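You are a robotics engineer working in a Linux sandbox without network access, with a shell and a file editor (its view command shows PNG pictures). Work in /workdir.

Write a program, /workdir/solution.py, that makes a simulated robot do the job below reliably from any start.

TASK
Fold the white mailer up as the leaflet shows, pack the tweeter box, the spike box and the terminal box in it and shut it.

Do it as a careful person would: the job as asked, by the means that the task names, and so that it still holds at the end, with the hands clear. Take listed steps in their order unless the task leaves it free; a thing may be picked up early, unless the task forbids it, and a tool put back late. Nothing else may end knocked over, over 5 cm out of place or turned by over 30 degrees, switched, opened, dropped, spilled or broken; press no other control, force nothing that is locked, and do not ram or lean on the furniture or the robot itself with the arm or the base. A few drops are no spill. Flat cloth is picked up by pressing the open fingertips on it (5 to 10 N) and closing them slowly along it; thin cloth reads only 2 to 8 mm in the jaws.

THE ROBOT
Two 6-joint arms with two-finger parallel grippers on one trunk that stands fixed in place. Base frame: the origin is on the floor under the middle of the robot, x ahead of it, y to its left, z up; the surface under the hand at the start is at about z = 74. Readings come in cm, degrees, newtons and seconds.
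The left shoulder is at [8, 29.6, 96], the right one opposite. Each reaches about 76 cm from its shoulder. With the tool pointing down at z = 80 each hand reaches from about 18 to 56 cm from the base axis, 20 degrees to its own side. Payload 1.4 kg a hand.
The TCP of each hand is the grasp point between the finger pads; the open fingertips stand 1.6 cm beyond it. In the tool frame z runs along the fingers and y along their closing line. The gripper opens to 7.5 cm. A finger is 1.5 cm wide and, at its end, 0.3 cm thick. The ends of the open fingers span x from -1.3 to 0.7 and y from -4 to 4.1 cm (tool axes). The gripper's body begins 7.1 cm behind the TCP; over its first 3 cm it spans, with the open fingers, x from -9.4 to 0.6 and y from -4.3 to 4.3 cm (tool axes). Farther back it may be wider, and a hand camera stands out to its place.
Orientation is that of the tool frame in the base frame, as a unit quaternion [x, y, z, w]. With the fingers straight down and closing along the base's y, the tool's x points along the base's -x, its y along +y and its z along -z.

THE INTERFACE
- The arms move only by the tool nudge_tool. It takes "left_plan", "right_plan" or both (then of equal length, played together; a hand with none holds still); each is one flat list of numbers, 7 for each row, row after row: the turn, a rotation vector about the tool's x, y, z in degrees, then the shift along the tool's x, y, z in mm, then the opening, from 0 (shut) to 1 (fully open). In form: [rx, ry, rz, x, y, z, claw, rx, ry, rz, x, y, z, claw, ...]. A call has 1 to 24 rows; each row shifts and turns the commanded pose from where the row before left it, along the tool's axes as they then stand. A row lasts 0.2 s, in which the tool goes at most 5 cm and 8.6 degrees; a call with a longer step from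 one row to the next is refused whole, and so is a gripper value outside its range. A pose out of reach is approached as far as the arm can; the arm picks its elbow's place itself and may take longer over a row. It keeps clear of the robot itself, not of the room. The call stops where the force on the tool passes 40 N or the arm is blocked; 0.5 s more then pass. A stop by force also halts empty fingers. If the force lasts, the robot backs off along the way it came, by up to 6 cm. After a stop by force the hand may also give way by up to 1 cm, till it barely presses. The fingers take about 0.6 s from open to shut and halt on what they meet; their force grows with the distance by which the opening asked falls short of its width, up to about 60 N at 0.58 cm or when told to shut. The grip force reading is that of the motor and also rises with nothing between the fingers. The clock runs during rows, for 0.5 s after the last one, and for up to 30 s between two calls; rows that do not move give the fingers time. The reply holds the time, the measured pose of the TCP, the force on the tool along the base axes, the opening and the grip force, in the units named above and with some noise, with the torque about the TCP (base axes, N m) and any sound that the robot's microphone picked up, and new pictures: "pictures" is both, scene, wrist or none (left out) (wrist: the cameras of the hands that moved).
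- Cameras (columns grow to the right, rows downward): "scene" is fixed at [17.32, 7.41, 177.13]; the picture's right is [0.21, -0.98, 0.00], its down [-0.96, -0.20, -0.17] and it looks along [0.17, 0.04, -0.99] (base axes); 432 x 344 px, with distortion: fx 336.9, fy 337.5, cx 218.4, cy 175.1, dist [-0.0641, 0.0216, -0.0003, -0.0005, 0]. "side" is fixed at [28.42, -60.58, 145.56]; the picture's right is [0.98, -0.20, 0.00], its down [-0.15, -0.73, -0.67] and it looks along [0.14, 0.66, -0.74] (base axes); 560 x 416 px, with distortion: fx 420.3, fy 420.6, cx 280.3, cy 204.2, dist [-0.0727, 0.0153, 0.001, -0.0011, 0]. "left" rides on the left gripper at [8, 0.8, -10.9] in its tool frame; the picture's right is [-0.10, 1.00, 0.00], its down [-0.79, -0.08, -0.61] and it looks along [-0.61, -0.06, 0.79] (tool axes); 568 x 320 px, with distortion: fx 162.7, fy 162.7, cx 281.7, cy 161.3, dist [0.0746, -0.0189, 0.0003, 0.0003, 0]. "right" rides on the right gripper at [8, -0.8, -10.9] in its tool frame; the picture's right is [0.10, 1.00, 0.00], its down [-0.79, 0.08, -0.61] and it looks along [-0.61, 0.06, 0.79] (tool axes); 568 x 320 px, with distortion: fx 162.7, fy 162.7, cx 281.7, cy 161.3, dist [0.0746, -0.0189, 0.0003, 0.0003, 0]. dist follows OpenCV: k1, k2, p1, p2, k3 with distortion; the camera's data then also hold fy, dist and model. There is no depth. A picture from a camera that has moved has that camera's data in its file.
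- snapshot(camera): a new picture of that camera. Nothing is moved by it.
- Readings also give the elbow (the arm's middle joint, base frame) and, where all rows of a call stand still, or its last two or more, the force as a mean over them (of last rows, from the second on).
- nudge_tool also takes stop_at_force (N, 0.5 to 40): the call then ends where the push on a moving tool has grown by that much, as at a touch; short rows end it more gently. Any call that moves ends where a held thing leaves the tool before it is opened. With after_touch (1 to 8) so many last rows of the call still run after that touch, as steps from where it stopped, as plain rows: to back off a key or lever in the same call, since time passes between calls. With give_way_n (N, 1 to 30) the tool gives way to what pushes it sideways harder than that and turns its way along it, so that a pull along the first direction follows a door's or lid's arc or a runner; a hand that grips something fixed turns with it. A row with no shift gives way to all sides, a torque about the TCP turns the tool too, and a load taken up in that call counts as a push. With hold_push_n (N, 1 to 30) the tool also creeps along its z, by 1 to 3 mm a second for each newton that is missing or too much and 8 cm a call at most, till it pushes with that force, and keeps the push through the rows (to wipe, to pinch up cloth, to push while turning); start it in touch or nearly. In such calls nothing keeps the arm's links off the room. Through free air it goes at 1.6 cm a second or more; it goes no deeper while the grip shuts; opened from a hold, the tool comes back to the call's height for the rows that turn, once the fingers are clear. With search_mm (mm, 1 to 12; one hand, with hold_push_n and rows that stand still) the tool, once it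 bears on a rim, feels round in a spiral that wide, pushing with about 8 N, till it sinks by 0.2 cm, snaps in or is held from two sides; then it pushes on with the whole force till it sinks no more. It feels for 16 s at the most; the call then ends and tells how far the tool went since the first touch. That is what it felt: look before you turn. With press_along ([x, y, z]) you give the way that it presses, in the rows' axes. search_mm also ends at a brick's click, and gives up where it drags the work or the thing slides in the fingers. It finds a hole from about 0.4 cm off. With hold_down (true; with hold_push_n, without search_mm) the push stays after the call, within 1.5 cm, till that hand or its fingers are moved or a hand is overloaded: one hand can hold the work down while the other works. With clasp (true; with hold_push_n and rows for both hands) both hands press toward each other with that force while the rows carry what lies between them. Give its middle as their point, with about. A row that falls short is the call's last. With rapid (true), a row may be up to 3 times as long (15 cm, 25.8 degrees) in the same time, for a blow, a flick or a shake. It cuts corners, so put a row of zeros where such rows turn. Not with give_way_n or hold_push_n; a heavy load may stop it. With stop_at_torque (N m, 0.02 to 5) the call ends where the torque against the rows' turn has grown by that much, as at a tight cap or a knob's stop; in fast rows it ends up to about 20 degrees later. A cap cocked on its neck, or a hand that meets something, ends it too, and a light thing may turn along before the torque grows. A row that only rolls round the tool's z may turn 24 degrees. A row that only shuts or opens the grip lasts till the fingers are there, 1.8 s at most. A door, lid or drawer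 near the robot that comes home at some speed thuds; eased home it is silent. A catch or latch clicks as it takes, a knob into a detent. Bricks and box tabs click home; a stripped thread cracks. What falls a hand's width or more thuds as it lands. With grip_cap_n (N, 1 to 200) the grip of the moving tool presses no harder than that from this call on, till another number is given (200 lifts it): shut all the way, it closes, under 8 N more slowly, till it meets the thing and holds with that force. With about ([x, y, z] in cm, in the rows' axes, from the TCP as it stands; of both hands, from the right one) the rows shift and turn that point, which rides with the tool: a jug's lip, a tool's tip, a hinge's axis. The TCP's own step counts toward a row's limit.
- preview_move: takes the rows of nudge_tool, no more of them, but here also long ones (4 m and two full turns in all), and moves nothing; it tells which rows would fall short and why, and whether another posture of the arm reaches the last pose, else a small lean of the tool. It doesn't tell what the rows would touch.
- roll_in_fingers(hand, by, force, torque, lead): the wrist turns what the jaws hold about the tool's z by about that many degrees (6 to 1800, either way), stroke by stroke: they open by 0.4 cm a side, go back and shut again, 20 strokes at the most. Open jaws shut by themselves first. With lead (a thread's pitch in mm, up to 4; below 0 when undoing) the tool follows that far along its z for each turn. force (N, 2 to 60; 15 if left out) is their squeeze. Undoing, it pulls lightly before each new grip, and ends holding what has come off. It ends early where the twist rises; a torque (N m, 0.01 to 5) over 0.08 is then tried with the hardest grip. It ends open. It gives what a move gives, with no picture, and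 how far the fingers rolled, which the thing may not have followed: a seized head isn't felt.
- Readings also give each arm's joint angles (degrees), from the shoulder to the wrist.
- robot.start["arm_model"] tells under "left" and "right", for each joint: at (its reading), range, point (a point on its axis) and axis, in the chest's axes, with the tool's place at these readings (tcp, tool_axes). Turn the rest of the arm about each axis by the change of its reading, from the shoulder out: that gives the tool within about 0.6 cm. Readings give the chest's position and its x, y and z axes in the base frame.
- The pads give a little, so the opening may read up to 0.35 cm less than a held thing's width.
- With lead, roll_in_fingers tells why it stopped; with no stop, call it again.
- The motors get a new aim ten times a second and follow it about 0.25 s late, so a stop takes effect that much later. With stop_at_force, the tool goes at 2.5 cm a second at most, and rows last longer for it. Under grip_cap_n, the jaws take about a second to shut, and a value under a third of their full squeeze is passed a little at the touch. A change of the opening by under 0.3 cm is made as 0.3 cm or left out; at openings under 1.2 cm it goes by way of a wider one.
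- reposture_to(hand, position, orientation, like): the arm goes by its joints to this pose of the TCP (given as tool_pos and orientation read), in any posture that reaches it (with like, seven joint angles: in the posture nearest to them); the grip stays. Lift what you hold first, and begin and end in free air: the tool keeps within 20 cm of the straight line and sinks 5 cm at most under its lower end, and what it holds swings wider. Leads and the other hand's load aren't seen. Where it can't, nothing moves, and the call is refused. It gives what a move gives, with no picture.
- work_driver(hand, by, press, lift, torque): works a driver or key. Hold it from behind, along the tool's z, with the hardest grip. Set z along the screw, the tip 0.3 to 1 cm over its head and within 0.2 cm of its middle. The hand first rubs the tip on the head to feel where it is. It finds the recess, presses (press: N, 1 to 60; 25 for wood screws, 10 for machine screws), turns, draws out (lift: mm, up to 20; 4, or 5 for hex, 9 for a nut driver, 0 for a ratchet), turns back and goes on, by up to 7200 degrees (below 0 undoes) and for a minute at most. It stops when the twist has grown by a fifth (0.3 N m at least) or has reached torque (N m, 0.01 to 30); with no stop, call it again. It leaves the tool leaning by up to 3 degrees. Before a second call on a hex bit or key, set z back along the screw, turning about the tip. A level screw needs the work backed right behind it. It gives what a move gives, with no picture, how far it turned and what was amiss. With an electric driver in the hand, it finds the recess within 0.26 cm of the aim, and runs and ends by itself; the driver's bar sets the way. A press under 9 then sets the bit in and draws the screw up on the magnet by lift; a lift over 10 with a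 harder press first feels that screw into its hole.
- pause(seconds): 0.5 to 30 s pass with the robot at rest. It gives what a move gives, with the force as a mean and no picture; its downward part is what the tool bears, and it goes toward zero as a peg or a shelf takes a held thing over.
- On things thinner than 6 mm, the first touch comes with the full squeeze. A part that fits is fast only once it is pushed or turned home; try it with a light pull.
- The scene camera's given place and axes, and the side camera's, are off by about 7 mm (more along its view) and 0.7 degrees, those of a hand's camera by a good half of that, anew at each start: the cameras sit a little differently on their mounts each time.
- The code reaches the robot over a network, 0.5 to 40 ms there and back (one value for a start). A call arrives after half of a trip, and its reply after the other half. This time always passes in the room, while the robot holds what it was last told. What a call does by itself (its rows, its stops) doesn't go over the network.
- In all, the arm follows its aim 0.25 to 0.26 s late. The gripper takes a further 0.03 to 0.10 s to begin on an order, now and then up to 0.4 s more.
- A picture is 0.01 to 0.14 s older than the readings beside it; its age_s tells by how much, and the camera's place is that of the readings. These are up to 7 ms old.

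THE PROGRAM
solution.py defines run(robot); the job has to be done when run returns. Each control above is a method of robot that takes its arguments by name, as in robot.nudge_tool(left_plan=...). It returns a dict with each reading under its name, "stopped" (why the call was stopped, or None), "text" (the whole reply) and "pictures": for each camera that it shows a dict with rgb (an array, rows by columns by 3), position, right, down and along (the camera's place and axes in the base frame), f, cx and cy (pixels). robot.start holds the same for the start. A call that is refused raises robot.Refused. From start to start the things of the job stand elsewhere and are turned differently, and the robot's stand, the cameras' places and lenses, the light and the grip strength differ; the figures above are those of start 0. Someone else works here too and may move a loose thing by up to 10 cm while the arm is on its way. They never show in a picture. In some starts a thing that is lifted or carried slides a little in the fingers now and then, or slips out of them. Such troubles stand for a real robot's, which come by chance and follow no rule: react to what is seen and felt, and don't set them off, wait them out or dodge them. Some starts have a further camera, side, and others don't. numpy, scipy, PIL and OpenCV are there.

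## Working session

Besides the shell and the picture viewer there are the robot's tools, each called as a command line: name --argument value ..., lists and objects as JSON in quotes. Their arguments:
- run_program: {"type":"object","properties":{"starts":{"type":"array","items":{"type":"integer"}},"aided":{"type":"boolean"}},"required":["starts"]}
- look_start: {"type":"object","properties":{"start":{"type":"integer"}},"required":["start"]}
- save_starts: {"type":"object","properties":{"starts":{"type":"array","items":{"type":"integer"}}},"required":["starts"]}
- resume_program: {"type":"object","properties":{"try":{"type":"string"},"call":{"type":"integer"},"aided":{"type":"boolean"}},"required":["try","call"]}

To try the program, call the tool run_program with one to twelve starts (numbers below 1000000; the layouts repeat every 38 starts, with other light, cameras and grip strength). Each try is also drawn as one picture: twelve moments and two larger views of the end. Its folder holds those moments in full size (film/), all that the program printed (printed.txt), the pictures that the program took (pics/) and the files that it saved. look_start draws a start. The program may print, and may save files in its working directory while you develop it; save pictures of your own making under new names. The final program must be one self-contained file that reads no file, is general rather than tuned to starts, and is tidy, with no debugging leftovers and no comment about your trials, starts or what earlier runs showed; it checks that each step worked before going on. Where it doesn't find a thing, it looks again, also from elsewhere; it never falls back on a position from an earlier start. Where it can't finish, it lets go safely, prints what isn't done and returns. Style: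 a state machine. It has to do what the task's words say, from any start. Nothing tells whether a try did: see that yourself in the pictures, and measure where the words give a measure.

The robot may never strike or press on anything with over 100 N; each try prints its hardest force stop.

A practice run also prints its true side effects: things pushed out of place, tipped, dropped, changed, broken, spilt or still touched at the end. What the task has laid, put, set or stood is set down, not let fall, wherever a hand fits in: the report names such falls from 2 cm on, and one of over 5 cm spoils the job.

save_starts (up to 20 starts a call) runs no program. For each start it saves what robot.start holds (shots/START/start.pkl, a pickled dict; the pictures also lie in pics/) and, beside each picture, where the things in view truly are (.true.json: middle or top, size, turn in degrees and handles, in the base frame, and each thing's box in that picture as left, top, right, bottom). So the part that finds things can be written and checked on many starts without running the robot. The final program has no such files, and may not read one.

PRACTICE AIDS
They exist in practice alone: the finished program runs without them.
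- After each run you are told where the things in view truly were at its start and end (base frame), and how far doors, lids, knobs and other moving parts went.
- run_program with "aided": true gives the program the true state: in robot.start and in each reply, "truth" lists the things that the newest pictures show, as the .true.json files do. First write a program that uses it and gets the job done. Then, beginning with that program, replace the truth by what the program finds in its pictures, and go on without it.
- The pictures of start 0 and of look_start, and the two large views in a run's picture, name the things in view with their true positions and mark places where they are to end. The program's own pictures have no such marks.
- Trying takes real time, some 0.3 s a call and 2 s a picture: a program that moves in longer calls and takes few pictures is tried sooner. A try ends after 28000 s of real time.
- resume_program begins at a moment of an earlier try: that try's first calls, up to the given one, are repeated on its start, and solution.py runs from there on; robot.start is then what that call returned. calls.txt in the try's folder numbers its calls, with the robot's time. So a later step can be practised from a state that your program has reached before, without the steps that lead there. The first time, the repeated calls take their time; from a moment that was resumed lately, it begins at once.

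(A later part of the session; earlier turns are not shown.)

```bash
cd /workdir; cat src/fold.py src/lid.py
```

```text
HAND_AT = {side_sign: hand for hand, side_sign in SIDES.items()}
PALM = (0.3, 0.0, -7.1)
REST = frame(aimed(leaning(X, 10), -X), [35, 29, 95])


def cos_sin(degrees):
    return math.cos(math.radians(degrees)), math.sin(math.radians(degrees))


def rest(rig, *hands, by_way_of=()):
    """Takes hands, shut, to where they are clear of the mailer and their cameras see it."""
    rig.travel({hand: [*by_way_of, inverse(rig.work) @ mirrored(REST, hand)] for hand in hands}, 0)


def lift_off(rig, hand, height):
    here = rig.pose(hand)
    rig.move({hand: [here, shifted(here, z=height)]}, step=2)


def hold(rig, hand, T, force):
    """Sets shut fingers down at a pose and leaves them pushing there with a force."""
    rig.move({hand: shifted(T, z=0.8)}, step=1.5)
    rig.settle(hand, shifted(T, z=0.8), 1, 0.3)
    lag = rig.lag(hand) * [1, 1, 0]
    rig.move({hand: [shifted(T, *lag), shifted(rig.pushing(hand, T, force), *lag)]}, step=0.6)


def hold_base(rig, hand, x, y, R, force, by_way_of=()):
    T = standing([x, y, CARD], R)
    rig.travel({hand: [*by_way_of, shifted(T, z=4)]}, 0)
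    hold(rig, hand, T, force)


class Crease:
    """A fold line through a point, and the flap that turns up about it."""

    def __init__(self, x, y, out, length):
        self.point, self.out, self.length = np.array([x, y, CARD / 2]), out, length

    def along(self, angle):
        return np.dot(cos_sin(angle), [self.out, Z])

    def ahead(self, angle):
        return self.along(angle + 90)

    def at(self, angle, radius, off):
        return self.point + self.along(angle) * radius + self.ahead(angle) * off


def pry(rig, hand, crease, camera_side, press, lift, top, tilt=13.0, give=0.0, opening=JAWS):
    """Lifts a flat flap by pressing one fingertip against its cut edge; gives the height at which the table was felt."""
    def turned(angle):
        return aimed(leaning(-crease.out, tilt - give * angle), camera_side)

    corner = (0, np.sign(turned(0)[:, 1] @ crease.out) * opening / 2)

    def at_edge(angle, beyond=0.0):
        return tip_at(crease.at(angle, crease.length + beyond, -0.1), turned(angle), corner)

    before = at_edge(0, 1.2)
    rig.travel({hand: [shifted(before, z=8), shifted(before, z=4)]}, opening)
    rig.move({hand: shifted(before, z=1)}, step=1.5)
    rig.settle(hand, shifted(before, z=1), 1, 0.2)
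    lag = np.minimum(rig.lag(hand), [9, 9, 0])
    pressed = rig.pushing(hand, at_edge(0, -0.5), -crease.out * max(press, 7) - 2 * Z, corner)
    rig.move({hand: [shifted(before, *lag - 0.5 * Z), shifted(pressed, *lag)]}, step=0.5)
    off = np.clip(apply(rig.pose(hand), [*corner, TIP]) - crease.at(0, crease.length, -0.1), -0.8, 0.8)
    forces = {a: -crease.along(a) * press + crease.ahead(a) * (min(1.2, a - 2) + lift * min(1, a / 16)) for a in range(0, top + 1, 5)}
    rig.move({hand: [shifted(rig.pushing(hand, at_edge(a), force, corner), *off) for a, force in forces.items()]}, step=0.7)
    here = rig.pose(hand)
    rig.move({hand: [here, shifted(here, *crease.along(top) * 2.2)]}, step=1.2)
    return off[2]


def pry_front(rig, n):
    """With the blank lying across (n: the side its lid is on), raises the front wall enough for a finger."""
    holder, hand = HAND_AT[n], HAND_AT[-n]
    hold_base(rig, holder, 3 * n, 3.5, aimed(leaning(-Y - 0.2 * n * X, 28), n * X), -27 * Z - 5 * Y)
    felt = pry(rig, hand, Crease(3 * n, -5.9, -Y, 7.25), n * X, 13, 3.2, 45)
    lift_off(rig, holder, 4)
    rest(rig, *HANDS)
    return felt


def hold_for_back(rig, n):
    hold_base(rig, HAND_AT[-n], 3 * n, -2.8, aimed(leaning(Y, 38), n * X), -25 * Z + 4 * Y)


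def pry_back(rig, n):
    """Raises back wall, lid and tuck together by the tuck's edge."""
    hold_for_back(rig, n)
    felt = pry(rig, HAND_AT[n], Crease(3 * n, 12.6, Y, 18.7), n * X, 10, 1.1, 40, give=0.5)
    lift_off(rig, HAND_AT[-n], 4)
    rest(rig, *HANDS)
    return felt


def fold_back(rig, n, felt, raised):
    """Gets a finger under the lid, raises it, then breaks the back wall's crease far over so that it stays upright."""
    hand, crease = HAND_AT[n], Crease(3 * n, 5.9, Y, 7.3)

    def at(y, z, lean):
        return tip_at([3 * n, y, z + felt], aimed(leaning(-Y, lean), n * X))

    def behind(angle, radius=5.5):
        return at(*crease.at(angle, radius, -0.3)[1:], np.interp(angle, [0, 30, 60, 90, 160], [50, 64, 66, 55, 30]))

    hold_for_back(rig, n)
    if not raised:
        rig.travel({hand: [behind(20, 33), behind(8, 29.5)]}, 0)
        rig.move({hand: [behind(2.5, 27), behind(3, 23.5)]}, step=1.5)
        rig.move({hand: [behind(a, 22.5) for a in range(10, 111, 10)] + [behind(a, 21) for a in range(95, 49, -15)]}, step=3.5)
    else:
        rig.travel({hand: at(30, 9, 60)}, 0)
    rig.move({hand: [at(22, 8, 64), at(17, 4, 66)]}, step=3.5)
    rig.move({hand: [at(10.8, 2.7, 66), behind(45, 5.2), behind(58, 5.2)]}, step=1.5)
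    rig.move({hand: [rig.pushing(hand, behind(a), crease.ahead(a) * np.interp(a, [60, 80, 130, 150, 160], [1.5, 3.5, 5, 18, 24]))
                     for a in range(70, 161, 10)]}, step=1.2)
    rig.call("pause", seconds=4)
    rig.move({hand: [behind(a) for a in range(150, 69, -20)] + [shifted(behind(70), y=7)]}, step=2)
    lift_off(rig, HAND_AT[-n], 4)
    rest(rig, hand, by_way_of=[at(28, 9, 55)])
    rest(rig, HAND_AT[-n])


def round_the_lid(n):
    """A way from the lid's side of the blank to above its base."""
    return [standing([14 * n, 16, 23], aimed(leaning(-n * X - Y, 35), n * X)),
            standing([14 * n, 3, 23], aimed(leaning(-n * X, 20), n * X)), standing([4 * n, 0.5, 14], aimed(-Z, n * X))]


def fold_front(rig, n, felt):
    """Breaks the front wall's crease; the holding hand makes room on the way and stays above the base."""
    holder, hand, crease = HAND_AT[n], HAND_AT[-n], Crease(3 * n, -5.9, -Y, 7.25)

    def behind(angle, radius=5.3):
        R = aimed(leaning(Y, np.interp(angle, [0, 90, 160], [52, 58, 42])), n * X)
        return tip_at(crease.at(angle, radius, -0.3) + felt * Z, R)

    def pushed(angle):
        return rig.pushing(hand, behind(angle), crease.ahead(angle) * np.interp(angle, [130, 150, 160], [3.5, 16, 20]))

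    way = round_the_lid(n) if rig.tip(holder)[1] > 10 else []
    hold_base(rig, holder, 3 * n, 2.5, aimed(leaning(-Y, 3), n * X), -20 * Z - 3 * Y, way)
    rig.travel({hand: [shifted(behind(8, 9), y=-3, z=5), behind(8, 9)]}, 0)
    rig.settle(hand, behind(8, 9), 1)
    rig.move({hand: [behind(9, 5.6)] + [pushed(a) for a in range(20, 141, 10)]}, step=1.2)
    here = rig.pose(holder)
    rig.move({holder: [here, shifted(here, z=6), shifted(here, y=1, z=16)]}, step=2.5)
    rig.move({hand: [pushed(150), pushed(162)]}, step=1)
    rig.call("pause", seconds=3)
    rig.move({hand: [behind(a) for a in range(150, 69, -20)] + [shifted(behind(70), y=-5)]}, step=2)
    rest(rig, hand, by_way_of=[standing([3 * n, -22, 12], aimed(leaning(Y, 30), n * X))])


def slide_by_front_wall(rig, n, front, goal):
    """Takes the mailer by its standing front wall and slides it over the table to a pose."""
    hand, start = HAND_AT[n], rig.work
    grip = tip_at(Crease(5 * n, -5.9, -Y, 7.25).at(front, 4.9, 0), aimed(leaning(-n * X, 15), n * X))
    rig.travel({hand: [shifted(grip, y=2, z=8), shifted(grip, z=4)]}, 4.5)
    rig.move({hand: grip}, step=1.5)
    rig.settle(hand, grip, 1, 0.2)
    rig.move({hand: 0}, grip_cap_n=200)
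    held = rig.aim(hand)
    rig.move({hand: [inverse(start) @ blend(start, goal, (1 - cos_sin(a)[0]) / 2) @ held for a in range(9, 181, 9)]}, step=2.5, swing=8)
    rig.work = goal
    rig.move({hand: 4.5})
    lift_off(rig, hand, 7)
    rest(rig, hand, by_way_of=[shifted(rig.aim(hand), x=12 * n, y=-1, z=4)])


def over_the_tray(s):
    """A way for the hand opposite to side s to above the base."""
    return [standing([-s * 13, -3, 16], aimed(leaning(s * X, 10), -s * X - Y)),
            standing([-s * 4.5, 0, 11], aimed(leaning(s * X, 15), -s * X))]


def hold_for_side(rig, s):
    way = over_the_tray(s)
    hold_base(rig, HAND_AT[-s], -s * 4.5, -0.5, way[-1][:3, :3], -22 * Z + 3 * s * X, way)


def leave_the_tray(rig, s):
    lift_off(rig, HAND_AT[-s], 9)
    rest(rig, HAND_AT[-s], by_way_of=over_the_tray(s)[::-1])


def within_roll(rig, hand, T, limit=114):
    """The pose rolled about the fingers' end by as much as the last joint asks."""
    def roll(pose):
        return rig.arms[hand].kin.solve(rig.as_read(hand, pose))[0][5]

    more = roll(T) - np.clip(roll(T), -limit, limit)
    return min((T @ hinge([0, 0, TIP], Z, k * more) for k in (1, -1)), key=lambda pose: abs(roll(pose))) if more else T


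def fold_ear(rig, s, e):
    """Sweeps the ear on side s of the front (e = -1) or back wall (e = 1) inward and pinches it against that wall."""
    hand, pivot = HAND_AT[s], np.array([s * 9.99, e * 5.9, 2.5])

    def key(angle, outer=None, push=2.0):
        along, ahead = (np.dot(cos_sin(a), [s * X, -e * Y]) for a in (angle, angle + 90))
        point = pivot + along * np.interp(angle, [30, 75, 110, 150], [4.0, 3.6, 3.2, 3.0]) - 0.2 * ahead
        opening = max(0, (np.interp(angle, [110, 150], [7.6, 6.15]) if outer is None else outer) - e * point[1])
        R = aimed(leaning(-s * X, np.interp(angle, [60, 120], [42, 45])), Z)
        T = within_roll(rig, hand, tip_at(point + e * Y * opening / 2, R, (0.3, 0)))
        return rig.pushing(hand, T, ahead * push * np.interp(angle, [120, 150], [1, 0])), opening

    before = shifted(key(-50, push=0)[0], y=e * 2.5)
    rig.travel({hand: shifted(before, x=s * 5.5, z=2.5)}, 0)
    rig.move({hand: before}, step=2)
    rig.move({hand: [key(a) for a in (*range(-50, 101, 15), 112, 124, 136, 148, 160, 160)]}, step=1.2, grip_cap_n=200)
    rig.call("pause", seconds=2)
    rig.move({hand: [key(a, 6.0, 0) for a in (145, 130, 115, 100, 85, 85)]}, step=1.2)
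    T, opening = key(80, 7.2, 0)
    rig.move({hand: [(T, opening), shifted(T, x=s * 7, z=2)]}, step=2)


def pry_side(rig, s):
    return pry(rig, HAND_AT[s], Crease(s * 17.3, -2.5, s * X, 7.9), -Y, 8, 1.9, 55, tilt=15, give=0.1, opening=4)


def roll_side(rig, s, felt):
    """Lifts a side wall with one finger, bends its inner part over the ears and pinches the two parts together."""
    hand = HAND_AT[s]

    def key(out, z, lean, opening, push_out=0.0, push_up=0.0):
        R = turn(X, 8) @ aimed(leaning(-s * X, lean), -Y)
        inner = (0, -np.sign(R[0, 1]) * s * opening / 2)
        return rig.pushing(hand, tip_at([s * out, -2.5, z + felt], R, inner), np.array([s * push_out, 0, push_up]), inner), opening

    rig.travel({hand: [key(29, 8, 35, 0)[0], key(27.5, 4, 45, 0)[0]]}, 0)
    rig.move({hand: [key(27.3, 0.3, 55, 0), key(25, 0.3, 56, 0), key(22.6, 0.4, 56, 0, -1.5), key(21, 2.7, 58, 0, -1, 0.5),
                     key(19.2, 5.7, 60, 0, -1, 0.5), key(16.4, 8.6, 60, 0, -1, 0.5)]}, step=1.5)
    rig.move({hand: [key(13.1, 10.1, 56, 2.5, -1), key(10, 10.4, 48, 6, -1)]}, step=1)
    rig.move({hand: [key(8.2, 10, 44, 6.2, -1, -1), key(7.2, 9.1, 40, 5.6, -1.5, -1.5)]}, step=0.8)
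    rig.move({hand: [key(6.7, 7.4, 27, 5, -1, -2), key(7.2, 5.4, 14, 3.8, -0.5, -2), key(8.1, 4.2, 5, 2.5, 0, -2),
                     key(8.4, 3.6, 0, 2.1, 0, -1)]}, step=0.8)
    rig.move({hand: [0] * 4}, grip_cap_n=200)


def lock_side(rig, s, felt):
    """With the doubled wall between the fingers, presses its top down with the palm; tells whether the tabs clicked."""
    hand, R = HAND_AT[s], turn(X, 38) @ aimed(-Z, -Y)
    x = s * np.clip(s * rig.tip(hand)[0], 9.5, 10.5)

    def palm(z, force=0.0):
        return rig.pushing(hand, frame(R, [x, -2.6, z + felt] - R @ PALM), -Z * force, PALM)

    rig.move({hand: [1.6] * 2 + [palm(9.3), palm(8.2, 3)]}, step=1.2)
    rig.move({hand: [1.02] * 3})
    for force in range(8, 36, 5):
        clicked = "click" in rig.move({hand: palm(8.0, force)}, step=0.8)["text"]
        if clicked or rig.force(hand)[2] > 31:
            break
    clicked |= "click" in rig.move({hand: [1.5] * 5 + [palm(9.5), 4.5, shifted(palm(9.5), z=7.5)]}, step=2)["text"]
    rig.travel({hand: shifted(rig.aim(hand), x=s * 10, y=-2, z=2)})
    return clicked


def lid_frames(lid, tuck=0.0):
    return panel_frames({"back": 90, "lid": lid, "tuck": tuck})


def side_on(s, lean):
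    """Fingers that reach in from side s along a flap's faces, in the axes of the flat blank."""
    return aimed(np.dot(cos_sin(lean), [-Y, -s * X]), s * X - Y)


def crease_tuck(rig, s, lid, top=110):
    """Takes the tuck by its faces and bends it over, pushing along the lid so that the lid itself keeps its place."""
    hand, upright = HAND_AT[s], -16

    def grip(lid_angle, tuck=0.0, back=0.0):
        return lid_frames(lid_angle, tuck)["tuck"] @ tip_at([s * (4.5 + back), 26.5, CARD / 2], side_on(s, 68))

    def bent(lid_angle, tuck, down=9.0, ahead=-1.7):
        F, T = lid_frames(lid_angle)["lid"], grip(lid_angle, tuck)
        on_crease = apply(inverse(T), apply(F, [s * 4.5, 24.66, 0]))
        return shifted(rig.pushing(hand, T, F[:3, :3] @ [0, -down, ahead], on_crease), *lag)

    rig.travel({hand: [grip(lid, back=16), grip(lid, back=8)]}, 5)
    rig.move({hand: grip(lid)}, step=2)
    rig.settle(hand, grip(lid), 2, 0.3)
    lag = rig.lag(hand)
    rig.move({hand: [0] * 2}, grip_cap_n=200)
    rig.move({hand: [bent(lid, 0, 8, 0)] + [bent(lid + (upright - lid) * a / 60, a) for a in range(10, 61, 10)]}, step=1.5)
    rig.move({hand: [bent(upright, a) for a in range(70, 101, 10)]}, step=1.5)
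    _, y, z = apply(rig.pose(hand) @ inverse(grip(0)), [0, 5.9, 18.9])
    yielded = np.clip(math.degrees(math.atan2(5.9 - y, z - 7.47)) - upright, -5, 15)
    rig.move({hand: bent(upright, top + yielded)}, step=1.5)
    rig.move({hand: [bent(upright, 90, 8, -1), bent(upright, 75, 6, -0.5), bent(upright, 63, 0, 0)]}, step=1.5)
    rig.move({hand: [3, 3, shifted(rig.aim(hand), x=s * 10)]}, step=2)
    rest(rig, hand, by_way_of=[shifted(rig.aim(hand), x=s * 8, y=-3)])


def onto_the_goods(s):
    """A way for the hand of side s under the tuck and down on the middle box."""
    def leant(lean, x, y, z):
        return standing([s * (1.2 + x), y, 2.1 + z], turn(Y, s * 8) @ aimed(leaning(Y, lean), -Y))

    return [leant(30, 16, -3.8, 7.9), leant(30, 0, -3.8, 6.7), leant(35, 0, -1.6, 3.4), leant(39.5, 0, 0.5, 0)]


def fold_wing(rig, s, lid):
    """While the other hand holds the packed tray down, sweeps a wing round and pinches it against the lid."""
    hand, holder = HAND_AT[s], HAND_AT[-s]
    F, R = lid_frames(lid + 9)["lid"], side_on(s, 78)

    def key(out, front, back, push=0.0):
        opening = max(0, front - back)
        T = F @ tip_at([s * (9.22 + out), 18.8, CARD / 2 + front - opening / 2], R)
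        return rig.pushing(hand, T, F[:3, :3] @ unit([-s * front, 0, out]) * push), opening

    *way, held = onto_the_goods(-s)
    rig.travel({holder: way}, 0)
    hold(rig, holder, held, -15 * Z)
    before = key(3.6, -4, 0)[0]
    rig.travel({hand: [shifted(before, x=s * 9, y=-8), shifted(before, x=s * 7)]}, 0)
    rig.move({hand: before}, step=2)
    rig.move({hand: [key(3.6, 0, 0, 1), key(3.3, 2.2, -1, 2), key(2.4, 3.5, -2.5, 2), key(0.8, 3.9, -3, 2), key(-1, 3.5, -3, 2),
                     key(-2.3, 2.4, -2, 2), key(-3.1, 1, -1, 1), key(-3.4, 0.1, -0.5), key(-3.4, 0.1, -0.5)]}, step=1.2, grip_cap_n=200)
    rig.call("pause", seconds=1)
    rig.move({hand: [key(-3, 1.2, -1.5), key(-2, 2.6, -2), key(1, 3, -2.5), key(9, 3, -2.5)]}, step=1.5)
    rig.move({holder: [rig.pose(holder)] + [shifted(T, z=0.6) for T in way[::-1]]}, step=2.5)
    rest(rig, *HANDS)


def astride(s, lid, tuck, on_tuck, on_lid=None, tilt=None, opening=None):
    """Pose and opening with one fingertip on the tuck and the other on the lid, so far from their crease, or level with it."""
    F = lid_frames(lid, tuck)
    front = apply(F["tuck"], [s * 1.5, 24.66 + on_tuck, 0])
    back = None if on_lid is None else apply(F["lid"], [s * 1.5, 24.66 - on_lid, 0])
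    if tilt is not None:
        across = np.array([0, *cos_sin(tilt)]) * opening
        front, back = (front, front + across) if back is None else (back - across, back)
    line = back - front
    return tip_at((front + back) / 2, turn(line, s * 15) @ aimed(np.cross(line, X), s * X), (0.3, 0)), np.linalg.norm(line)


def shut_lid(rig, s, lid, tuck):
    """Brings the lid down between two fingers that keep the tuck bent in, steers the tuck behind the front wall and presses."""
    hand, lag = HAND_AT[s], np.zeros(3)

    def follow(*keys, exactly=False):
        way = [astride(s, *key) for key in keys]
        rig.move({hand: [(shifted(T, *lag), opening) for T, opening in way]}, step=1.2)
        if exactly:
            rig.settle(hand, way[-1][0], 2, 0.25)
            lag[:] = rig.aim(hand)[:3, 3] - way[-1][0][:3, 3]

    first = (lid, tuck, 5, None, 5, JAWS)
    above = astride(s, *first)[0]
    rig.travel({hand: [shifted(above, x=s * 14, y=-2, z=3), shifted(above, z=2.5)]}, JAWS)
    rig.settle(hand, shifted(above, z=2), 1, 0.3)
    follow(first, (lid + 6, (tuck + 103) / 2, 5, None, -2, JAWS), (lid + 9, 103, 5, None, -8, JAWS),
           (5, 105, 4.8, 2.3), (18, 105, 4.8, 3.6), (32, 105, 4.8, 5), (46, 106, 4.8, 6), exactly=True)
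    follow((55, 107, 4.5, 6), (65, 103, 3.5, 6), exactly=True)
    follow((67, 100, 4, 6, 2, 6.6), (71, 100, 4, 6, -10, JAWS))
    follow((80, 90, 4, 5.7, -12, JAWS))
    home = shifted(astride(s, 90, 90, 4, 5.5, -12, JAWS)[0], *lag)
    rig.move({hand: [home, rig.pushing(hand, home, -12 * Z)]}, step=1.2)
    rig.call("pause", seconds=2)
    lift_off(rig, hand, 10)
    rest(rig, hand, by_way_of=[shifted(rig.aim(hand), x=s * 14, z=2)])
```

```bash
cd /workdir; cat exp/drag.py; echo ------; cat exp/n.py; echo -----; cat exp/s1.py; echo ----; cat mock.py; echo; echo -----; cat exp/dev.py; cat tl.py
```

```text
def level_pose(x, y, yaw): return frame(turn(Z, yaw), [x, y, 74.0])
def yaw_of(T): return math.degrees(math.atan2(T[1, 0], T[0, 0]))
def pressing(g, hand, point, lean=15):
    out = unit(g.arms[hand].outward(point) + [0, SIDES[hand], 0]); return standing(point, aimed(leaning(out, lean), -out))
def drag(g, M, goal, edge=22.3):
    spots = np.array([(x, y, CARD) for x in np.arange(-24, 25, 1.0) for y in np.arange(-12, 31, 1.0)])
    depth = np.array([depth_inside(o, spots) for o in OUTLINES.values()]); size = np.array([np.linalg.norm(o - o.mean(0), axis=1).mean() for o in OUTLINES.values()])[depth.argmax(0)]
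    spots, size = spots[depth.max(0) > 1.6], size[depth.max(0) > 1.6]
    path = [blend(M, goal, s) for s in np.linspace(0, 1, 5)]
    P = np.array([apply(T, spots) for T in path])
    good = {}
    for h in HANDS:
        r = np.linalg.norm((P - g.arms[h].kin.points[0])[..., :2], axis=2)
        good[h] = np.minimum(np.minimum(52 - r.max(0), r.min(0) - 24), 2 * (P[..., 0].min(0) - max(edge + 1, 26)))
    sep = (P[:, :, None, 1] - P[:, None, :, 1]).min(0)
    score = np.minimum(np.minimum(np.minimum(good['left'][:, None], good['right'][None, :]), sep - 14), 2) - 5 * (size[:, None] + size) / (np.linalg.norm(spots[:, None] - spots, axis=2) + 1)
    i, j = np.unravel_index(score.argmax(), score.shape); print('spots', spots[i], spots[j], score.max())
    g.work = np.eye(4); K = dict(zip(HANDS, (i, j)))
    W = {h: shifted(pressing(g, h, P[2, k]), *(P[0, k] - P[2, k])) for h, k in K.items()}
    g.travel({h: shifted(W[h], z=4) for h in HANDS}, 0)
    g.move({h: shifted(W[h], z=-.3) for h in HANDS}, step=1.0)
    for h in HANDS: g.show('down', h)
    n = int(max(np.linalg.norm(P[-1, k] - P[0, k]) for k in K.values()) / 1.2) + 2
    Ts = [M] * 4 + [blend(M, goal, s) for s in np.linspace(0, 1.0, min(n, 20))]
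    push = dict(hold_push_n=4, press_along=[float(v) for v in W['left'][:3, :3].T @ -Z])
    g.move({h: [shifted(W[h], *(apply(T, spots[k]) - P[0, k] - [0, 0, .3])) for T in Ts] for h, k in K.items()}, **push)
    for _ in range(2):
        miss = {h: (P[-1, k] - g.tip(h)) * [1, 1, 0] for h, k in K.items()}
        for h in HANDS: g.show('end', h); print('   miss', miss[h])
        if max(np.linalg.norm(m) for m in miss.values()) < 1: break
        g.move({h: shifted(g.aim(h), *miss[h]) for h in HANDS}, step=1, **push)
    g.move({h: shifted(g.aim(h), *((g.tip(h) - apply(g.aim(h), [0, 0, TIP])) * [1, 1, 0] + [0, 0, 7])) for h in HANDS}, step=2)
    for h in HANDS: g.show('up', h)
------
def pick(g, h, name, depth=1.15):
    def G():
        t = [t for t in g.truth if t['name'] == name][0]; c = apply(inverse(g.work), t['centre']); yaw = t['yaw'] - math.degrees(math.atan2(g.work[1, 0], g.work[0, 0])) + (90 if t['size'][0] < t['size'][1] else 0)
        return grasp_pose(g, h, [c[0], c[1], t['size'][2] - depth + .15], yaw)
    g.see(); g.travel({h: shifted(G(), z=5.5)}, 7.5); g.see(cam=h); T = G()
    g.move({h: [shifted(T, z=4), shifted(T, z=.6)]}, step=1.5); g.settle(h, T, 2, .15)
    g.move({h: [0] * 2}, grip_cap_n=25); g.show('picked', h); z = g.tip(h)[2]
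    g.move({h: shifted(g.aim(h), z=4)}, step=1.5); return z
def pack(g, h, name, x, tilt, width, drop=0):
    s = SIDES[h]
    z = pick(g, h, name); R = turn(Y, -tilt) @ aimed(leaning(Y, 24), -Y)
    G = tip_at([x, .4, z + CARD + drop + abs(cs(tilt)[1]) * width / 2], R)
    O = tip_at([s * 17, -1, 11], aimed(leaning(Y, 24), -Y))
    g.travel({h: [shifted(O, x=s * 7, z=-5), O, shifted(G, z=9.5, y=-.5)]})
    g.move({h: shifted(G, z=3)}, step=2); g.settle(h, shifted(G, z=2.5), 1, .15)
    put(g, h, G, width + .5)
    A = g.aim(h); g.move({h: [shifted(A, *-A[:3, 2] * 2), shifted(A, x=-np.sign(tilt) * 1.5, y=-1, z=10)]}, step=2); g.see('packed', cam=h)
    for t in g.truth:
        if t['name'].endswith(' box'): print('   ', t['name'], apply(inverse(g.work), t['centre']), t['yaw'], t.get('tilt'))
def shut(g, s, lid, tuck):
    h = HAND[s]; K = lambda *a, **k: astride(s, *a, **k); miss = np.zeros(3)
    def go(way, tag, step=1.2, cam='side', settle=False):
        g.move({h: [(shifted(T, *miss), w) for T, w in way]}, step=step)
        if settle:
            g.settle(h, way[-1][0], 2, .25); miss[:] = g.aim(h)[:3, 3] - way[-1][0][:3, 3]
        g.see('%s is %s want %s F %s g %s' % (tag, g.tip(h), apply(way[-1][0], [0, 0, TIP]), g.force(h), g.arms[h].opening), cam=cam)
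    S = K(lid, tuck, 5, tilt=5, w=7.5)[0]
    g.travel({h: [shifted(S, x=s * 14, y=-2, z=3), shifted(S, z=2.5)]}, 7.5); g.settle(h, shifted(S, z=2), 1, .3)
    go([K(lid, tuck, 5, tilt=5, w=7.5), K(lid + 6, (tuck + 103) / 2, 5, tilt=-2, w=7.5), K(lid + 9, 103, 5, tilt=-8, w=7.5), K(5, 105, 4.8, 2.3), K(18, 105, 4.8, 3.6), K(32, 105, 4.8, 5), K(46, 106, 4.8, 6)], 'near', settle=True)
    go([K(55, 107, 4.5, 6), K(65, 103, 3.5, 6)], 'in', cam=h, settle=True)
    go([K(67, 100, 4, 6, 2, 6.6), K(71, 100, 4, 6, -10, 7.5)], 'open'); go([K(80, 90, 4, 5.7, -12, 7.5)], 'push')
    T = K(90, 90, 4, 5.5, -12, 7.5)[0]
    go([(T, 7.5), (g.pushing(h, T, -Z * 12), 7.5)], 'home')
    g.call('pause', seconds=2)
    lift_off(g, h, 10); g.see('off'); g.call('pause', seconds=5); g.see('later', cam=h)
def clear(g, h): s = SIDES[h]; g.travel({h: standing([s * 24, -3, 14], aimed(leaning(Y, 24), -Y))})
def run(robot):
    g = resume_rig(robot, '076', 250); g.see(relocate=True)
    expect(g, ('base', 'tuck'), front=90, back=90, lid=-19, **{f'{s}_{k}': 90 for s in SIDES for k in ('front_ear', 'back_ear', 'outer', 'top', 'inner')})
    clear(g, 'right'); pack(g, 'right', 'terminal box', 5.5, 18, 4.5); clear(g, 'right')
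    pack(g, 'left', 'tweeter box', -.2, 0, 5.6, .5); clear(g, 'left'); lid = g.see(relocate=True).get('lid', -19)
    crease_tuck(g, 1, lid); lid = g.see(relocate=True).get('lid', -16)
    hold_goods(g, 'right'); wing(g, -1, lid, False); leave_goods(g, 'right'); lid = g.see(relocate=True).get('lid', -14)
    hold_goods(g, 'left'); wing(g, 1, lid, False); leave_goods(g, 'left'); f = g.see(relocate=True)
    shut(g, 1, f.get('lid', -12), f.get('tuck', 56))
-----

import pickle, time
np.set_printoptions(precision=2, suppress=True, linewidth=170)
def run(robot):
    print(time.time())
    g = Rig(robot); e = Eyes(g); log = []
    def snap(*c):
        V = e.look(*c); log.append(V); return V
    g.travel({h: mirrored(ASIDE, h) for h in HANDS}, 0)
    F = snap(*e.fixed); blank = search_blank(F, (15, 65), (-30, 35), np.arange(0, 360, 4)); blank = fit_mailer(F[:1], blank, {}, {}, (8, 4, 3))[0]
    V = []
    for T in CALIBRATION_POSES:
        g.travel({h: mirrored(T, h) for h in HANDS}); V += snap(*HANDS)
    g.travel({h: mirrored(ASIDE, h) for h in HANDS}); r = g.call('pause', seconds=.5)
    for v in F + V: v.rgb = (v.rgb - 4).astype(np.uint8)
    pickle.dump([v.__dict__ for v in F + V], open('views.pkl', 'wb'))
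    print(time.time(), r['time_s'])
----
"""offline kinematic stand-in for the robot: python3 mock.py START [log.pkl]"""
import sys, pickle, os, numpy as np
from scipy.spatial.transform import Rotation as Rot
sys.path.insert(0,'/workdir'); import solution as S, tl
class Mock:
    class Refused(Exception): pass
    def __init__(s, st):
        s.st=st; s.start=tl.start(st); s.r={k:v for k,v in s.start.items() if k not in('arm_model',)}; s.r['text']=''
        s.T={h:S.frame(Rot.from_quat(s.r[h+'_orientation']).as_matrix(),s.r[h+'_tool_pos']) for h in S.HANDS}
        s.r['truth']=list(tl.truth(st).values()); s.calls=0
    def nudge_tool(s, left_plan=None, right_plan=None, **o):
        s.r['stopped']=None; s.calls+=1
        for h,p in zip(S.HANDS,(left_plan,right_plan)):
            if p is None: continue
            p=np.reshape(p,(-1,7)); assert len(p)<=24
            if 'stop_at_force' in o: p=p[:max(1,len(p)//2)]; s.r['stopped']='the force on the tool changed by as much as was asked'
            for row in p:
                assert np.linalg.norm(row[:3])<=8.6 and np.linalg.norm(row[3:6])<=50, row
                s.T[h]=s.T[h]@S.frame(Rot.from_rotvec(np.radians(row[:3])).as_matrix(),row[3:6]/10); s.r[h+'_opening']=7.5*row[6]
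            s.r[h+'_tool_pos']=list(s.T[h][:3,3]); s.r[h+'_orientation']=list(Rot.from_matrix(s.T[h][:3,:3]).as_quat())
        s.r['time_s']+=.5+.2*len(p if p is not None else np.reshape(left_plan,(-1,7)))
        return dict(s.r)
    def snapshot(s,camera): return dict(s.r)
    def pause(s,seconds): return dict(s.r)
os.makedirs('/workdir/tmp/mock',exist_ok=True); os.chdir('/workdir/tmp/mock'); m=Mock(int(sys.argv[1])); S.run(m); print('mock done',m.calls,'calls',m.r['time_s'])

-----


import pickle, os, sys, re, json
np.set_printoptions(precision=2, suppress=True, linewidth=170)
SHORT = lambda n: n[13:].replace(' wall top', ' top').replace('lid wing', 'wing').replace(' wall', '').replace(' flap', '')
class DevRig(Rig):
    n = 0; truth = (); t = 0
    def call(s, control, **a):
        r = Rig.call(s, control, **a); s.n += 1; s.t = r.get('time_s', s.t)
        if r.get('truth'): s.truth = r['truth']
        if not MOCK and 'left_torque' in r:
            with open('log.pkl', 'ab') as f: pickle.dump(dict(n=s.n, work=s.work, claws={h: A.claw for h, A in s.arms.items()}, control=control, opts={k: v for k, v in a.items() if not k.endswith('_plan')}, stopped=r['stopped'], **{h: (A.aim, A.reading, A.force, np.array(r[h + '_torque']), h + '_plan' in a) for h, A in s.arms.items()}), f)
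        for l in r['text'].split('\n'):
            if (not re.match(r"(time_s|stops so|chest|(left|right)(_| joints allow))", l) or "click" in l) and 'as much as was asked' not in l and control == 'nudge_tool': print('  >>%d' % s.n, l[:200])
        return r
    def play(s, plans, **o):
        for h, p in plans.items():
            m = min((s.arms[h].margin(T), k) for k, (T, g) in enumerate(p))
            if m[0] < 0: print('  !! margin', h, m, s.arms[h].kin.solve(p[m[1]][0])[0]); assert m[0] > -3
        if MOCK:
            n = max(len(p) for p in plans.values()); W = inverse(s.work)
            P = {h: [plans[h][min(k, len(plans[h]) - 1)][0] if h in plans else s.arms[h].aim for k in range(n)] for h in HANDS}
            m = min(s.arms_gap(W @ a, W @ b) for a, b in zip(P['left'], P['right']))
            if m < .5: print('  !! arms gap %.1f' % m, 'call', s.n + 1)
            for h in plans:
                m = min(s.arms[h].body_clearance(T) for T in P[h])
                if m < .5: print('  !! body %.1f' % m, h, 'call', s.n + 1)
        return Rig.play(s, plans, **o)
    def __getstate__(s): return {k: v for k, v in s.__dict__.items() if k != 'robot'}
    def show(s, tag, h): print(' ', tag, h[0], 'tip', s.tip(h), 'aim', apply(s.aim(h), [0, 0, TIP]), 'F', s.force(h).round(1), 'g', s.arms[h].opening)
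    def see(s, tag='', cam='scene', relocate=False):
        r = s.call('snapshot', camera=cam); T = {SHORT(t['name']): t for t in s.truth if t['name'].startswith('white mailer')}
        old = getattr(s, 'shown', {}); s.folds = {n: t['now'] for n, t in T.items() if 'now' in t}; new = {n: a for n, a in s.folds.items() if abs(a - old.get(n, 0)) > .9}; s.shown = {**old, **new}
        M = truth_pose(T); D = inverse(s.work) @ M
        print('#%d t=%.0f %s' % (s.n, s.t, tag), ' '.join('%s=%.0f' % (n.replace('left ', 'L').replace('right ', 'R').replace(' ear', 'E'), a) for n, a in sorted(new.items())), 'd', D[:2, 3].round(1), '%.0f' % math.degrees(math.atan2(D[1, 0], D[0, 0])), 'tilt %s' % T['']['tilt'] if T[''].get('tilt') else '')
        if relocate and not (MOCK and s.n > 1): s.work = M
        return s.folds
def truth_pose(T):
    A = [(0, 0)]; B = [T['']['centre'][:2]]
    for n in ('front', 'back', 'left outer', 'right outer'):
        if n in T: A.append(PANELS[n][1]); B.append(T[n]['pivot'][:2])
    A = np.array(A, float); B = np.array(B); a = A - A.mean(0); c = B - B.mean(0)
    th = np.degrees(np.arctan2((a[:, 0] * c[:, 1] - a[:, 1] * c[:, 0]).sum(), (a * c).sum())) if len(A) > 2 else T['']['yaw']
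    R = turn(Z, th); return frame(R, np.r_[B.mean(0) - R[:2, :2] @ A.mean(0), 74])
def dev_rig(robot, st=28, name=None):
    if name:
        g = DevRig.__new__(DevRig); d = pickle.load(open(f'/workdir/tmp/ck_{name}.pkl', 'rb')); arms = d.pop('arms'); g.__dict__.update(d)
        s0 = pickle.load(open(f'/workdir/shots/{st}/start.pkl', 'rb')); g.robot = robot; g.arms = {}
        for h in HANDS:
            g.arms[h] = Arm(h, s0, frame(None, [0, 0, 96])); x, rest = arms[h]; g.arms[h].errors.x = x; g.arms[h].__dict__.update(rest)
            if MOCK: robot.T[h] = g.arms[h].aim.copy(); robot.r.pop(h + '_tool_pos', 0)
        return g
    g = DevRig(robot)
    for h, x in pickle.load(open(f'/workdir/tmp/x{st}.pkl', 'rb')).items(): g.arms[h].errors.x = x
    return g
def checkpoint(g, name):
    d = g.__getstate__(); d['arms'] = {h: (a.errors.x, {k: v for k, v in a.__dict__.items() if k not in ('kin', 'errors')}) for h, a in g.arms.items()}
    pickle.dump(d, open(f'ck_{name}.pkl', 'wb')); print('CHECKPOINT', name, 'call', g.n)
def cs(a): return math.cos(math.radians(a)), math.sin(math.radians(a))
MOCK = 'mock' in sys.argv[0]
def resume_rig(robot, run, n, st=28):
    import glob
    g = dev_rig(robot, st, 'A'); f = open(glob.glob(f'/workdir/runs/{run}*/log.pkl')[0], 'rb')
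    while True:
        try: e = pickle.load(f)
        except EOFError: break
        if e['n'] > n: break
        d = e
    g.n = n; g.work = d.get('work', g.work)
    for h, A in g.arms.items():
        A.aim, A.reading, A.force = d[h][:3]
        if d['stopped']: A.aim = A.reading
        if not MOCK: A.note(robot.start)
        A.claw = d['claws'][h] if 'claws' in d else min(1, A.opening / JAWS)
        if MOCK: robot.T[h] = A.aim.copy()
    return g
def panel_gap(folds, centres, radii):
    out = {}
    for n, F in panel_frames(folds).items():
        p = apply(inverse(F), centres); d = np.hypot(np.maximum(0, -depth_inside(OUTLINES[n], p)), p[:, 2] - CARD / 2) - radii - CARD / 2
        out[n] = (d.min(), int(d.argmin()))
    return out
def check(g, tag, folds, hands=HANDS, T=None):
    if not MOCK: return
    for h in hands:
        c, r = g.arms[h].kin.spheres(g.work @ (g.aim(h) if T is None else T)); c = apply(inverse(g.work), c); r = r.copy(); r[:2] = -9
        bad = {n: '%.1f@%d' % v for n, v in panel_gap(folds, c, r).items() if v[0] < .3}
        if bad: print('  !! touch', tag, h, bad)
def hand_points(w, hand):
    P, tag = [], []
    for d in np.arange(0, 7.2, .7):
        for x in np.linspace(np.interp(d, [0, 5.3, 7.1], [-.8, -6, -8.3]), .5, 2 + int(d)):
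            for t in (0, .5, 1):
                for sg in (-1, 1): P.append((x, sg * (w / 2 + t * min(.3 + .6 * d, 2.6)), TIP - d)); tag.append('tip' if d < 1.5 else 'finger')
    def box(name, *r):
        for p in np.stack(np.meshgrid(*[np.linspace(a, b, int((b - a) / 1.1) + 2) for a, b in r]), -1).reshape(-1, 3): P.append(p); tag.append(name)
    cy = .8 if hand == 'left' else -.8
    box('plate', (-9.4, .6), (-4.5, 4.5), (-8.5, -6.5)); box('body', (-7.4, -1.4), (-3, 3), (-15, -9)); box('cam', (6.3, 10.3), (cy - 2.1, cy + 2.1), (-13.5, -9.8)); box('stalk', (-1, 6), (cy - .5, cy + .5), (-12.3, -11.3))
    return np.array(P, float), np.array(tag)
NOFF = MOCK and len(sys.argv) > 2
if NOFF: DevRig.pushing = lambda s, h, T, *a, **k: T
DevRig.folds_now = {}; DevRig.skip = ()
def expect(g, skip=(), **folds):
    g.folds_now = {**g.folds_now, **{k.replace('_', ' '): v for k, v in folds.items()}}; g.skip = skip
def scan(g, plans):
    F = panel_frames(g.folds_now); bad = {}
    for h, plan in plans.items():
        for k, (A, claw) in enumerate(plan):
            T = inverse(g.work) @ g.arms[h].errors.true(A); P, tag = hand_points(claw * JAWS, h); c, r = g.arms[h].kin.spheres(g.work @ T); c = apply(inverse(g.work), c[13:]); r = r[13:]
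            P = np.vstack([apply(T, P), c]); tag = np.r_[tag, ['arm'] * len(c)]; rad = np.r_[np.zeros(len(P) - len(c)), r]; m = tag != 'tip'; P, tag, rad = P[m], tag[m], rad[m]
            for n in list(F) + ['table']:
                if any(w in n for w in g.skip): continue
                if n == 'table': d = P[:, 2] - rad
                else: p = apply(inverse(F[n]), P); d = np.hypot(np.maximum(0, -depth_inside(OUTLINES[n], p)), p[:, 2] - CARD / 2) - rad - CARD / 2
                i = d.argmin()
                if d[i] < (.6 if n != 'base' and n != 'table' else .3) and d[i] < bad.get((h, n), (9,))[0]: bad[h, n] = (d[i], tag[i], k)
    if bad: print('  !! near call', g.n + 1, '; '.join('%s %s-%s %.1f row %d' % (h[0], v[1], n, v[0], v[2]) for (h, n), v in bad.items()))
_play = DevRig.play
def _scan_play(s, plans, **o):
    if NOFF: scan(s, plans)
    return _play(s, plans, **o)
DevRig.play = _scan_play
import json,os,pickle,numpy as np,cv2
def truth(i):
    T={}
    for c in ['scene','side','left','right']:
        p=f'/workdir/shots/{i}/pics/000_{c}.true.json'
        if os.path.exists(p):
            for t in json.load(open(p))['things']: T[t['name']]=t
    return T
def start(i): return pickle.load(open(f'/workdir/shots/{i}/start.pkl','rb'))
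from scipy.spatial.transform import Rotation as Rot
LOC={'front wall':(0,-5.9),'back wall':(0,5.9),'lid':(0,13.22),'tuck flap':(0,24.66)}
CEN={'front wall':(0,-9.52),'back wall':(0,9.57),'lid':(0,18.96),'tuck flap':(0,27.99)}
for s,n in((-1,'left'),(1,'right')):
    LOC.update({n+' front ear':(s*9.99,-9.63),n+' back ear':(s*9.99,9.63),n+' outer wall':(s*10.33,0),n+' wall top':(s*17.63,0),n+' inner wall':(s*18.31,0),n+' lid wing':(s*9.22,18.78)})
    CEN.update({n+' front ear':(s*12.64,-9.42),n+' back ear':(s*12.64,9.42),n+' outer wall':(s*14.0,0),n+' wall top':(s*17.985,0),n+' inner wall':(s*21.91,0),n+' lid wing':(s*11.94,18.93)})
def flatpose(T):
    A=[(0,0)];B=[T['white mailer']['centre'][:2]]
    for n in LOC:
        t=T.get('white mailer '+n)
        if t: A+=[LOC[n],CEN[n]];B+=[t['pivot'][:2],t['centre'][:2]]
    A=np.array(A);B=np.array(B);a=A-A.mean(0);b=B-B.mean(0)
    th=np.arctan2((a[:,0]*b[:,1]-a[:,1]*b[:,0]).sum(),(a*b).sum())
    R=np.array([[np.cos(th),-np.sin(th)],[np.sin(th),np.cos(th)]])
    return np.r_[B.mean(0)-R@A.mean(0),th]
def proj(p,P):
    R=np.array([p['right'],p['down'],p['along']]); X=(P-np.array(p['position']))@R.T
    x=X[...,0]/X[...,2]; y=X[...,1]/X[...,2]; k1,k2,p1,p2,k3=p['dist']; r2=x*x+y*y; f=1+k1*r2+k2*r2*r2+k3*r2**3
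    return np.stack([p['f']*(x*f+2*p1*x*y+p2*(r2+2*x*x))+p['cx'],p['fy']*(y*f+p1*(r2+2*y*y)+2*p2*x*y)+p['cy']],-1)
```

```bash
cd /workdir; cat exp/j.py; echo ------; cat tmp/t7.py; cat mont.py; cat pr.sh; ls runs | tail -12; ls runs/078_start0
```

```text
PALM = (.3, 0, -7.1)
def side_roll(g, s, dz=0, debug=True):
    h = HAND[s]; K = lambda u, z, *k: finger(g, s, -1, u, z + dz, *k)
    def go(way, tag, step=1.5, cam=h):
        g.move({h: way}, step=step)
        if debug: g.see('%s is %s F %s g %s' % (tag, finger_at(g, s, -1), g.force(h), g.arms[h].opening), cam=cam)
    go([K(27.5, 4, 45, 0), K(27.3, .3, 55, 0), K(25, .3, 56, 0), K(22.6, .4, 56, 0, -1.5), K(21, 2.7, 58, 0, -1, .5), K(19.2, 5.7, 60, 0, -1, .5), K(16.4, 8.6, 60, 0, -1, .5)], 'lift', 1.5)
    go([K(13.1, 10.1, 56, 2.5, -1, 0), K(10, 10.4, 48, 6, -1, 0)], 'up', 1)
    go([K(8.2, 10, 44, 6.2, -1, -1), K(7.2, 9.1, 40, 5.6, -1.5, -1.5)], 'top', .8)
    go([K(6.7, 7.4, 27, 5, -1, -2), K(7.2, 5.4, 14, 3.8, -.5, -2), K(8.1, 4.2, 5, 2.5, 0, -2), K(8.4, 3.6, 0, 2.1, 0, -1)], 'down', .8)
    g.move({h: [0] * 4}, grip_cap_n=200); g.see('squeeze %s' % g.arms[h].opening, cam=h)
def side_press(g, s, dz=0):
    h = HAND[s]; u = s * g.tip(h)[0] if not MOCK else 10
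    def P(z, f=0):
        R = turn(X, 38) @ aimed(-Z, -Y); return g.pushing(h, frame(R, [s * u, -2.6, z + dz] - R @ PALM), -Z * f, PALM)
    g.move({h: [1.6] * 2 + [P(9.3), P(8.2, 3)]}, step=1.2); g.see('on %s F %s' % (apply(g.pose(h), PALM), g.force(h)), cam=h)
    g.move({h: [1.02] * 3})
    for f in range(8, 36, 5):
        r = g.move({h: P(8.0, f)}, step=.8); g.see('%s %s F %s g %s' % (f, apply(g.pose(h), PALM), g.force(h), g.arms[h].opening), cam=h)
        if 'click' in r['text'] or g.force(h)[2] > 31 or (MOCK and f > 20): break
    g.move({h: [1.6] * 3}, grip_cap_n=200); g.see('loose', cam=h)
    g.move({h: [P(9.5), 4.5, shifted(P(9.5), z=7.5)]}, step=2); g.see('side', cam=h)
def grasp_pose(g, h, p, yaw, lean=24):
    C = [tip_at(p, aimed(leaning(a, lean), -a)) for a in (turn(Z, yaw) @ X, turn(Z, yaw) @ -X)]
    return max(C, key=lambda G: min(g.arms[h].margin(g.as_read(h, shifted(G, z=z))) for z in (0, 5)))
def pick(g, h, name):
    t = [t for t in g.truth if t['name'] == name][0]; c = apply(inverse(g.work), t['centre']); yaw = t['yaw'] - math.degrees(math.atan2(g.work[1, 0], g.work[0, 0])) + (90 if t['size'][0] < t['size'][1] else 0)
    G = grasp_pose(g, h, [c[0], c[1], .6], yaw)
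    g.travel({h: shifted(G, z=4.5)}, 7.5); g.move({h: shifted(G, z=.6)}, step=1.2); g.settle(h, G, 2, .15)
    g.move({h: [0] * 2}, grip_cap_n=25); g.show('picked', h); z = g.tip(h)[2]
    g.move({h: shifted(g.aim(h), z=4)}, step=1.5); return z
def put(g, h, G, w):
    g.move({h: shifted(G, z=.8)}, step=1.5); g.settle(h, shifted(G, z=.15), 2, .15); g.move({h: [w] * 2}, grip_cap_n=200); g.show('put', h)
def hold_base(g, s, force=22, come=True):
    k = HAND[-s]; R = aimed(leaning(s * X, 15), -s * X)
    if come: g.travel({k: [standing([-s * 12, -3, 16], aimed(leaning(s * X, 10), -s * X - Y)), standing([-s * 4.5, 0, 11], R)]}, 0)
    hold(g, k, (-s * 4.5, -.5), force, R, side=s * X * 3)
------
exec(open('/workdir/off.py').read())
def tbox(st,n,G):
    t=tl.truth(st)[n]; return G@level(*t['centre'][:2],t['yaw'])
def err(P,T,n):
    if P is None: return 'None'
    m=90 if n[1]=='w' else 180; return '%s %.1f'%((P-T)[:2,3],(yaw_of(inverse(T)@P)+m/2)%m-m/2)
for st in (0,18,23,30):
    g,e,F,H,B,G=survey(st); t=time.time(); T=Table(F+H,B); print(st,T.front,T.right,T.left,'leaflet',CELLS[T.standing&(T.inside>2)].min(0),'%.1fs'%(time.time()-t))
    for n in GOODS:
        o='  '+n
        for V in (F+H,F[:1]):
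            t=time.time(); P=find_box(V,n,CELLS,T.inside>0); o+=' | %s s %.2f v %.3f %.1fs'%(err(P,tbox(st,n,G),n),*find_box.score,time.time()-t)
        print(o)
"""mont.py RUN cam x0,y0,x1,y1|all scale cols [first:last]"""
import sys,glob,cv2,numpy as np,os
d=sorted(glob.glob(f'/workdir/runs/{sys.argv[1]}*'))[-1] if sys.argv[1]!='L' else sorted(glob.glob('/workdir/runs/*'))[-1]
fs=sorted(f for c in sys.argv[2].split(',') for f in (glob.glob(f'{d}/pics/*_{c}.png') if c!='film' else glob.glob(f'{d}/film/*.png')))
if len(sys.argv)>6:
    a=sys.argv[6]; fs=eval(f'fs[{a}]') if ':' in a else [fs[int(k)] for k in a.split(',')]
sc=float(sys.argv[4]);cols=int(sys.argv[5]);ims=[]
for f in fs:
    im=cv2.imread(f)
    if 'left.' in f or 'right.' in f: im=im[::-1,::-1]
    if sys.argv[3]!='all': x0,y0,x1,y1=map(int,sys.argv[3].split(',')); im=im[y0:y1,x0:x1]
    im=cv2.resize(im,None,fx=sc,fy=sc,interpolation=cv2.INTER_CUBIC); cv2.putText(im,os.path.basename(f)[:-4],(3,14),0,.45,(0,0,255),1); ims.append(im)
H=max(i.shape[0] for i in ims);W=max(i.shape[1] for i in ims)
ims=[np.pad(i,((0,H-i.shape[0]),(0,W-i.shape[1]),(0,0))) for i in ims]
while len(ims)%cols: ims.append(ims[0]*0)
o=np.vstack([np.hstack(ims[k:k+cols]) for k in range(0,len(ims),cols)]); cv2.imwrite('/workdir/tmp/a.png',o); print(d,len(fs),o.shape)
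#!/bin/bash
# pr.sh RUN [drop-regex]: printed output without the unchanged folds
python3 - "$1" <<'PY'
import sys,glob,re,ast
d=sorted(glob.glob('/workdir/runs/*' if sys.argv[1]=='L' else f'/workdir/runs/{sys.argv[1]}*'))[-1]
print(open(d+'/printed.txt').read())
PY
070_start28
071_start28
072_start28
073_start28
074_start28
075_start28
076_start28
077_start28
078_start0
078_start18
078_start23
078_start30
calls.txt
film
film.png
pics
printed.txt
solution.py
views.pkl
```

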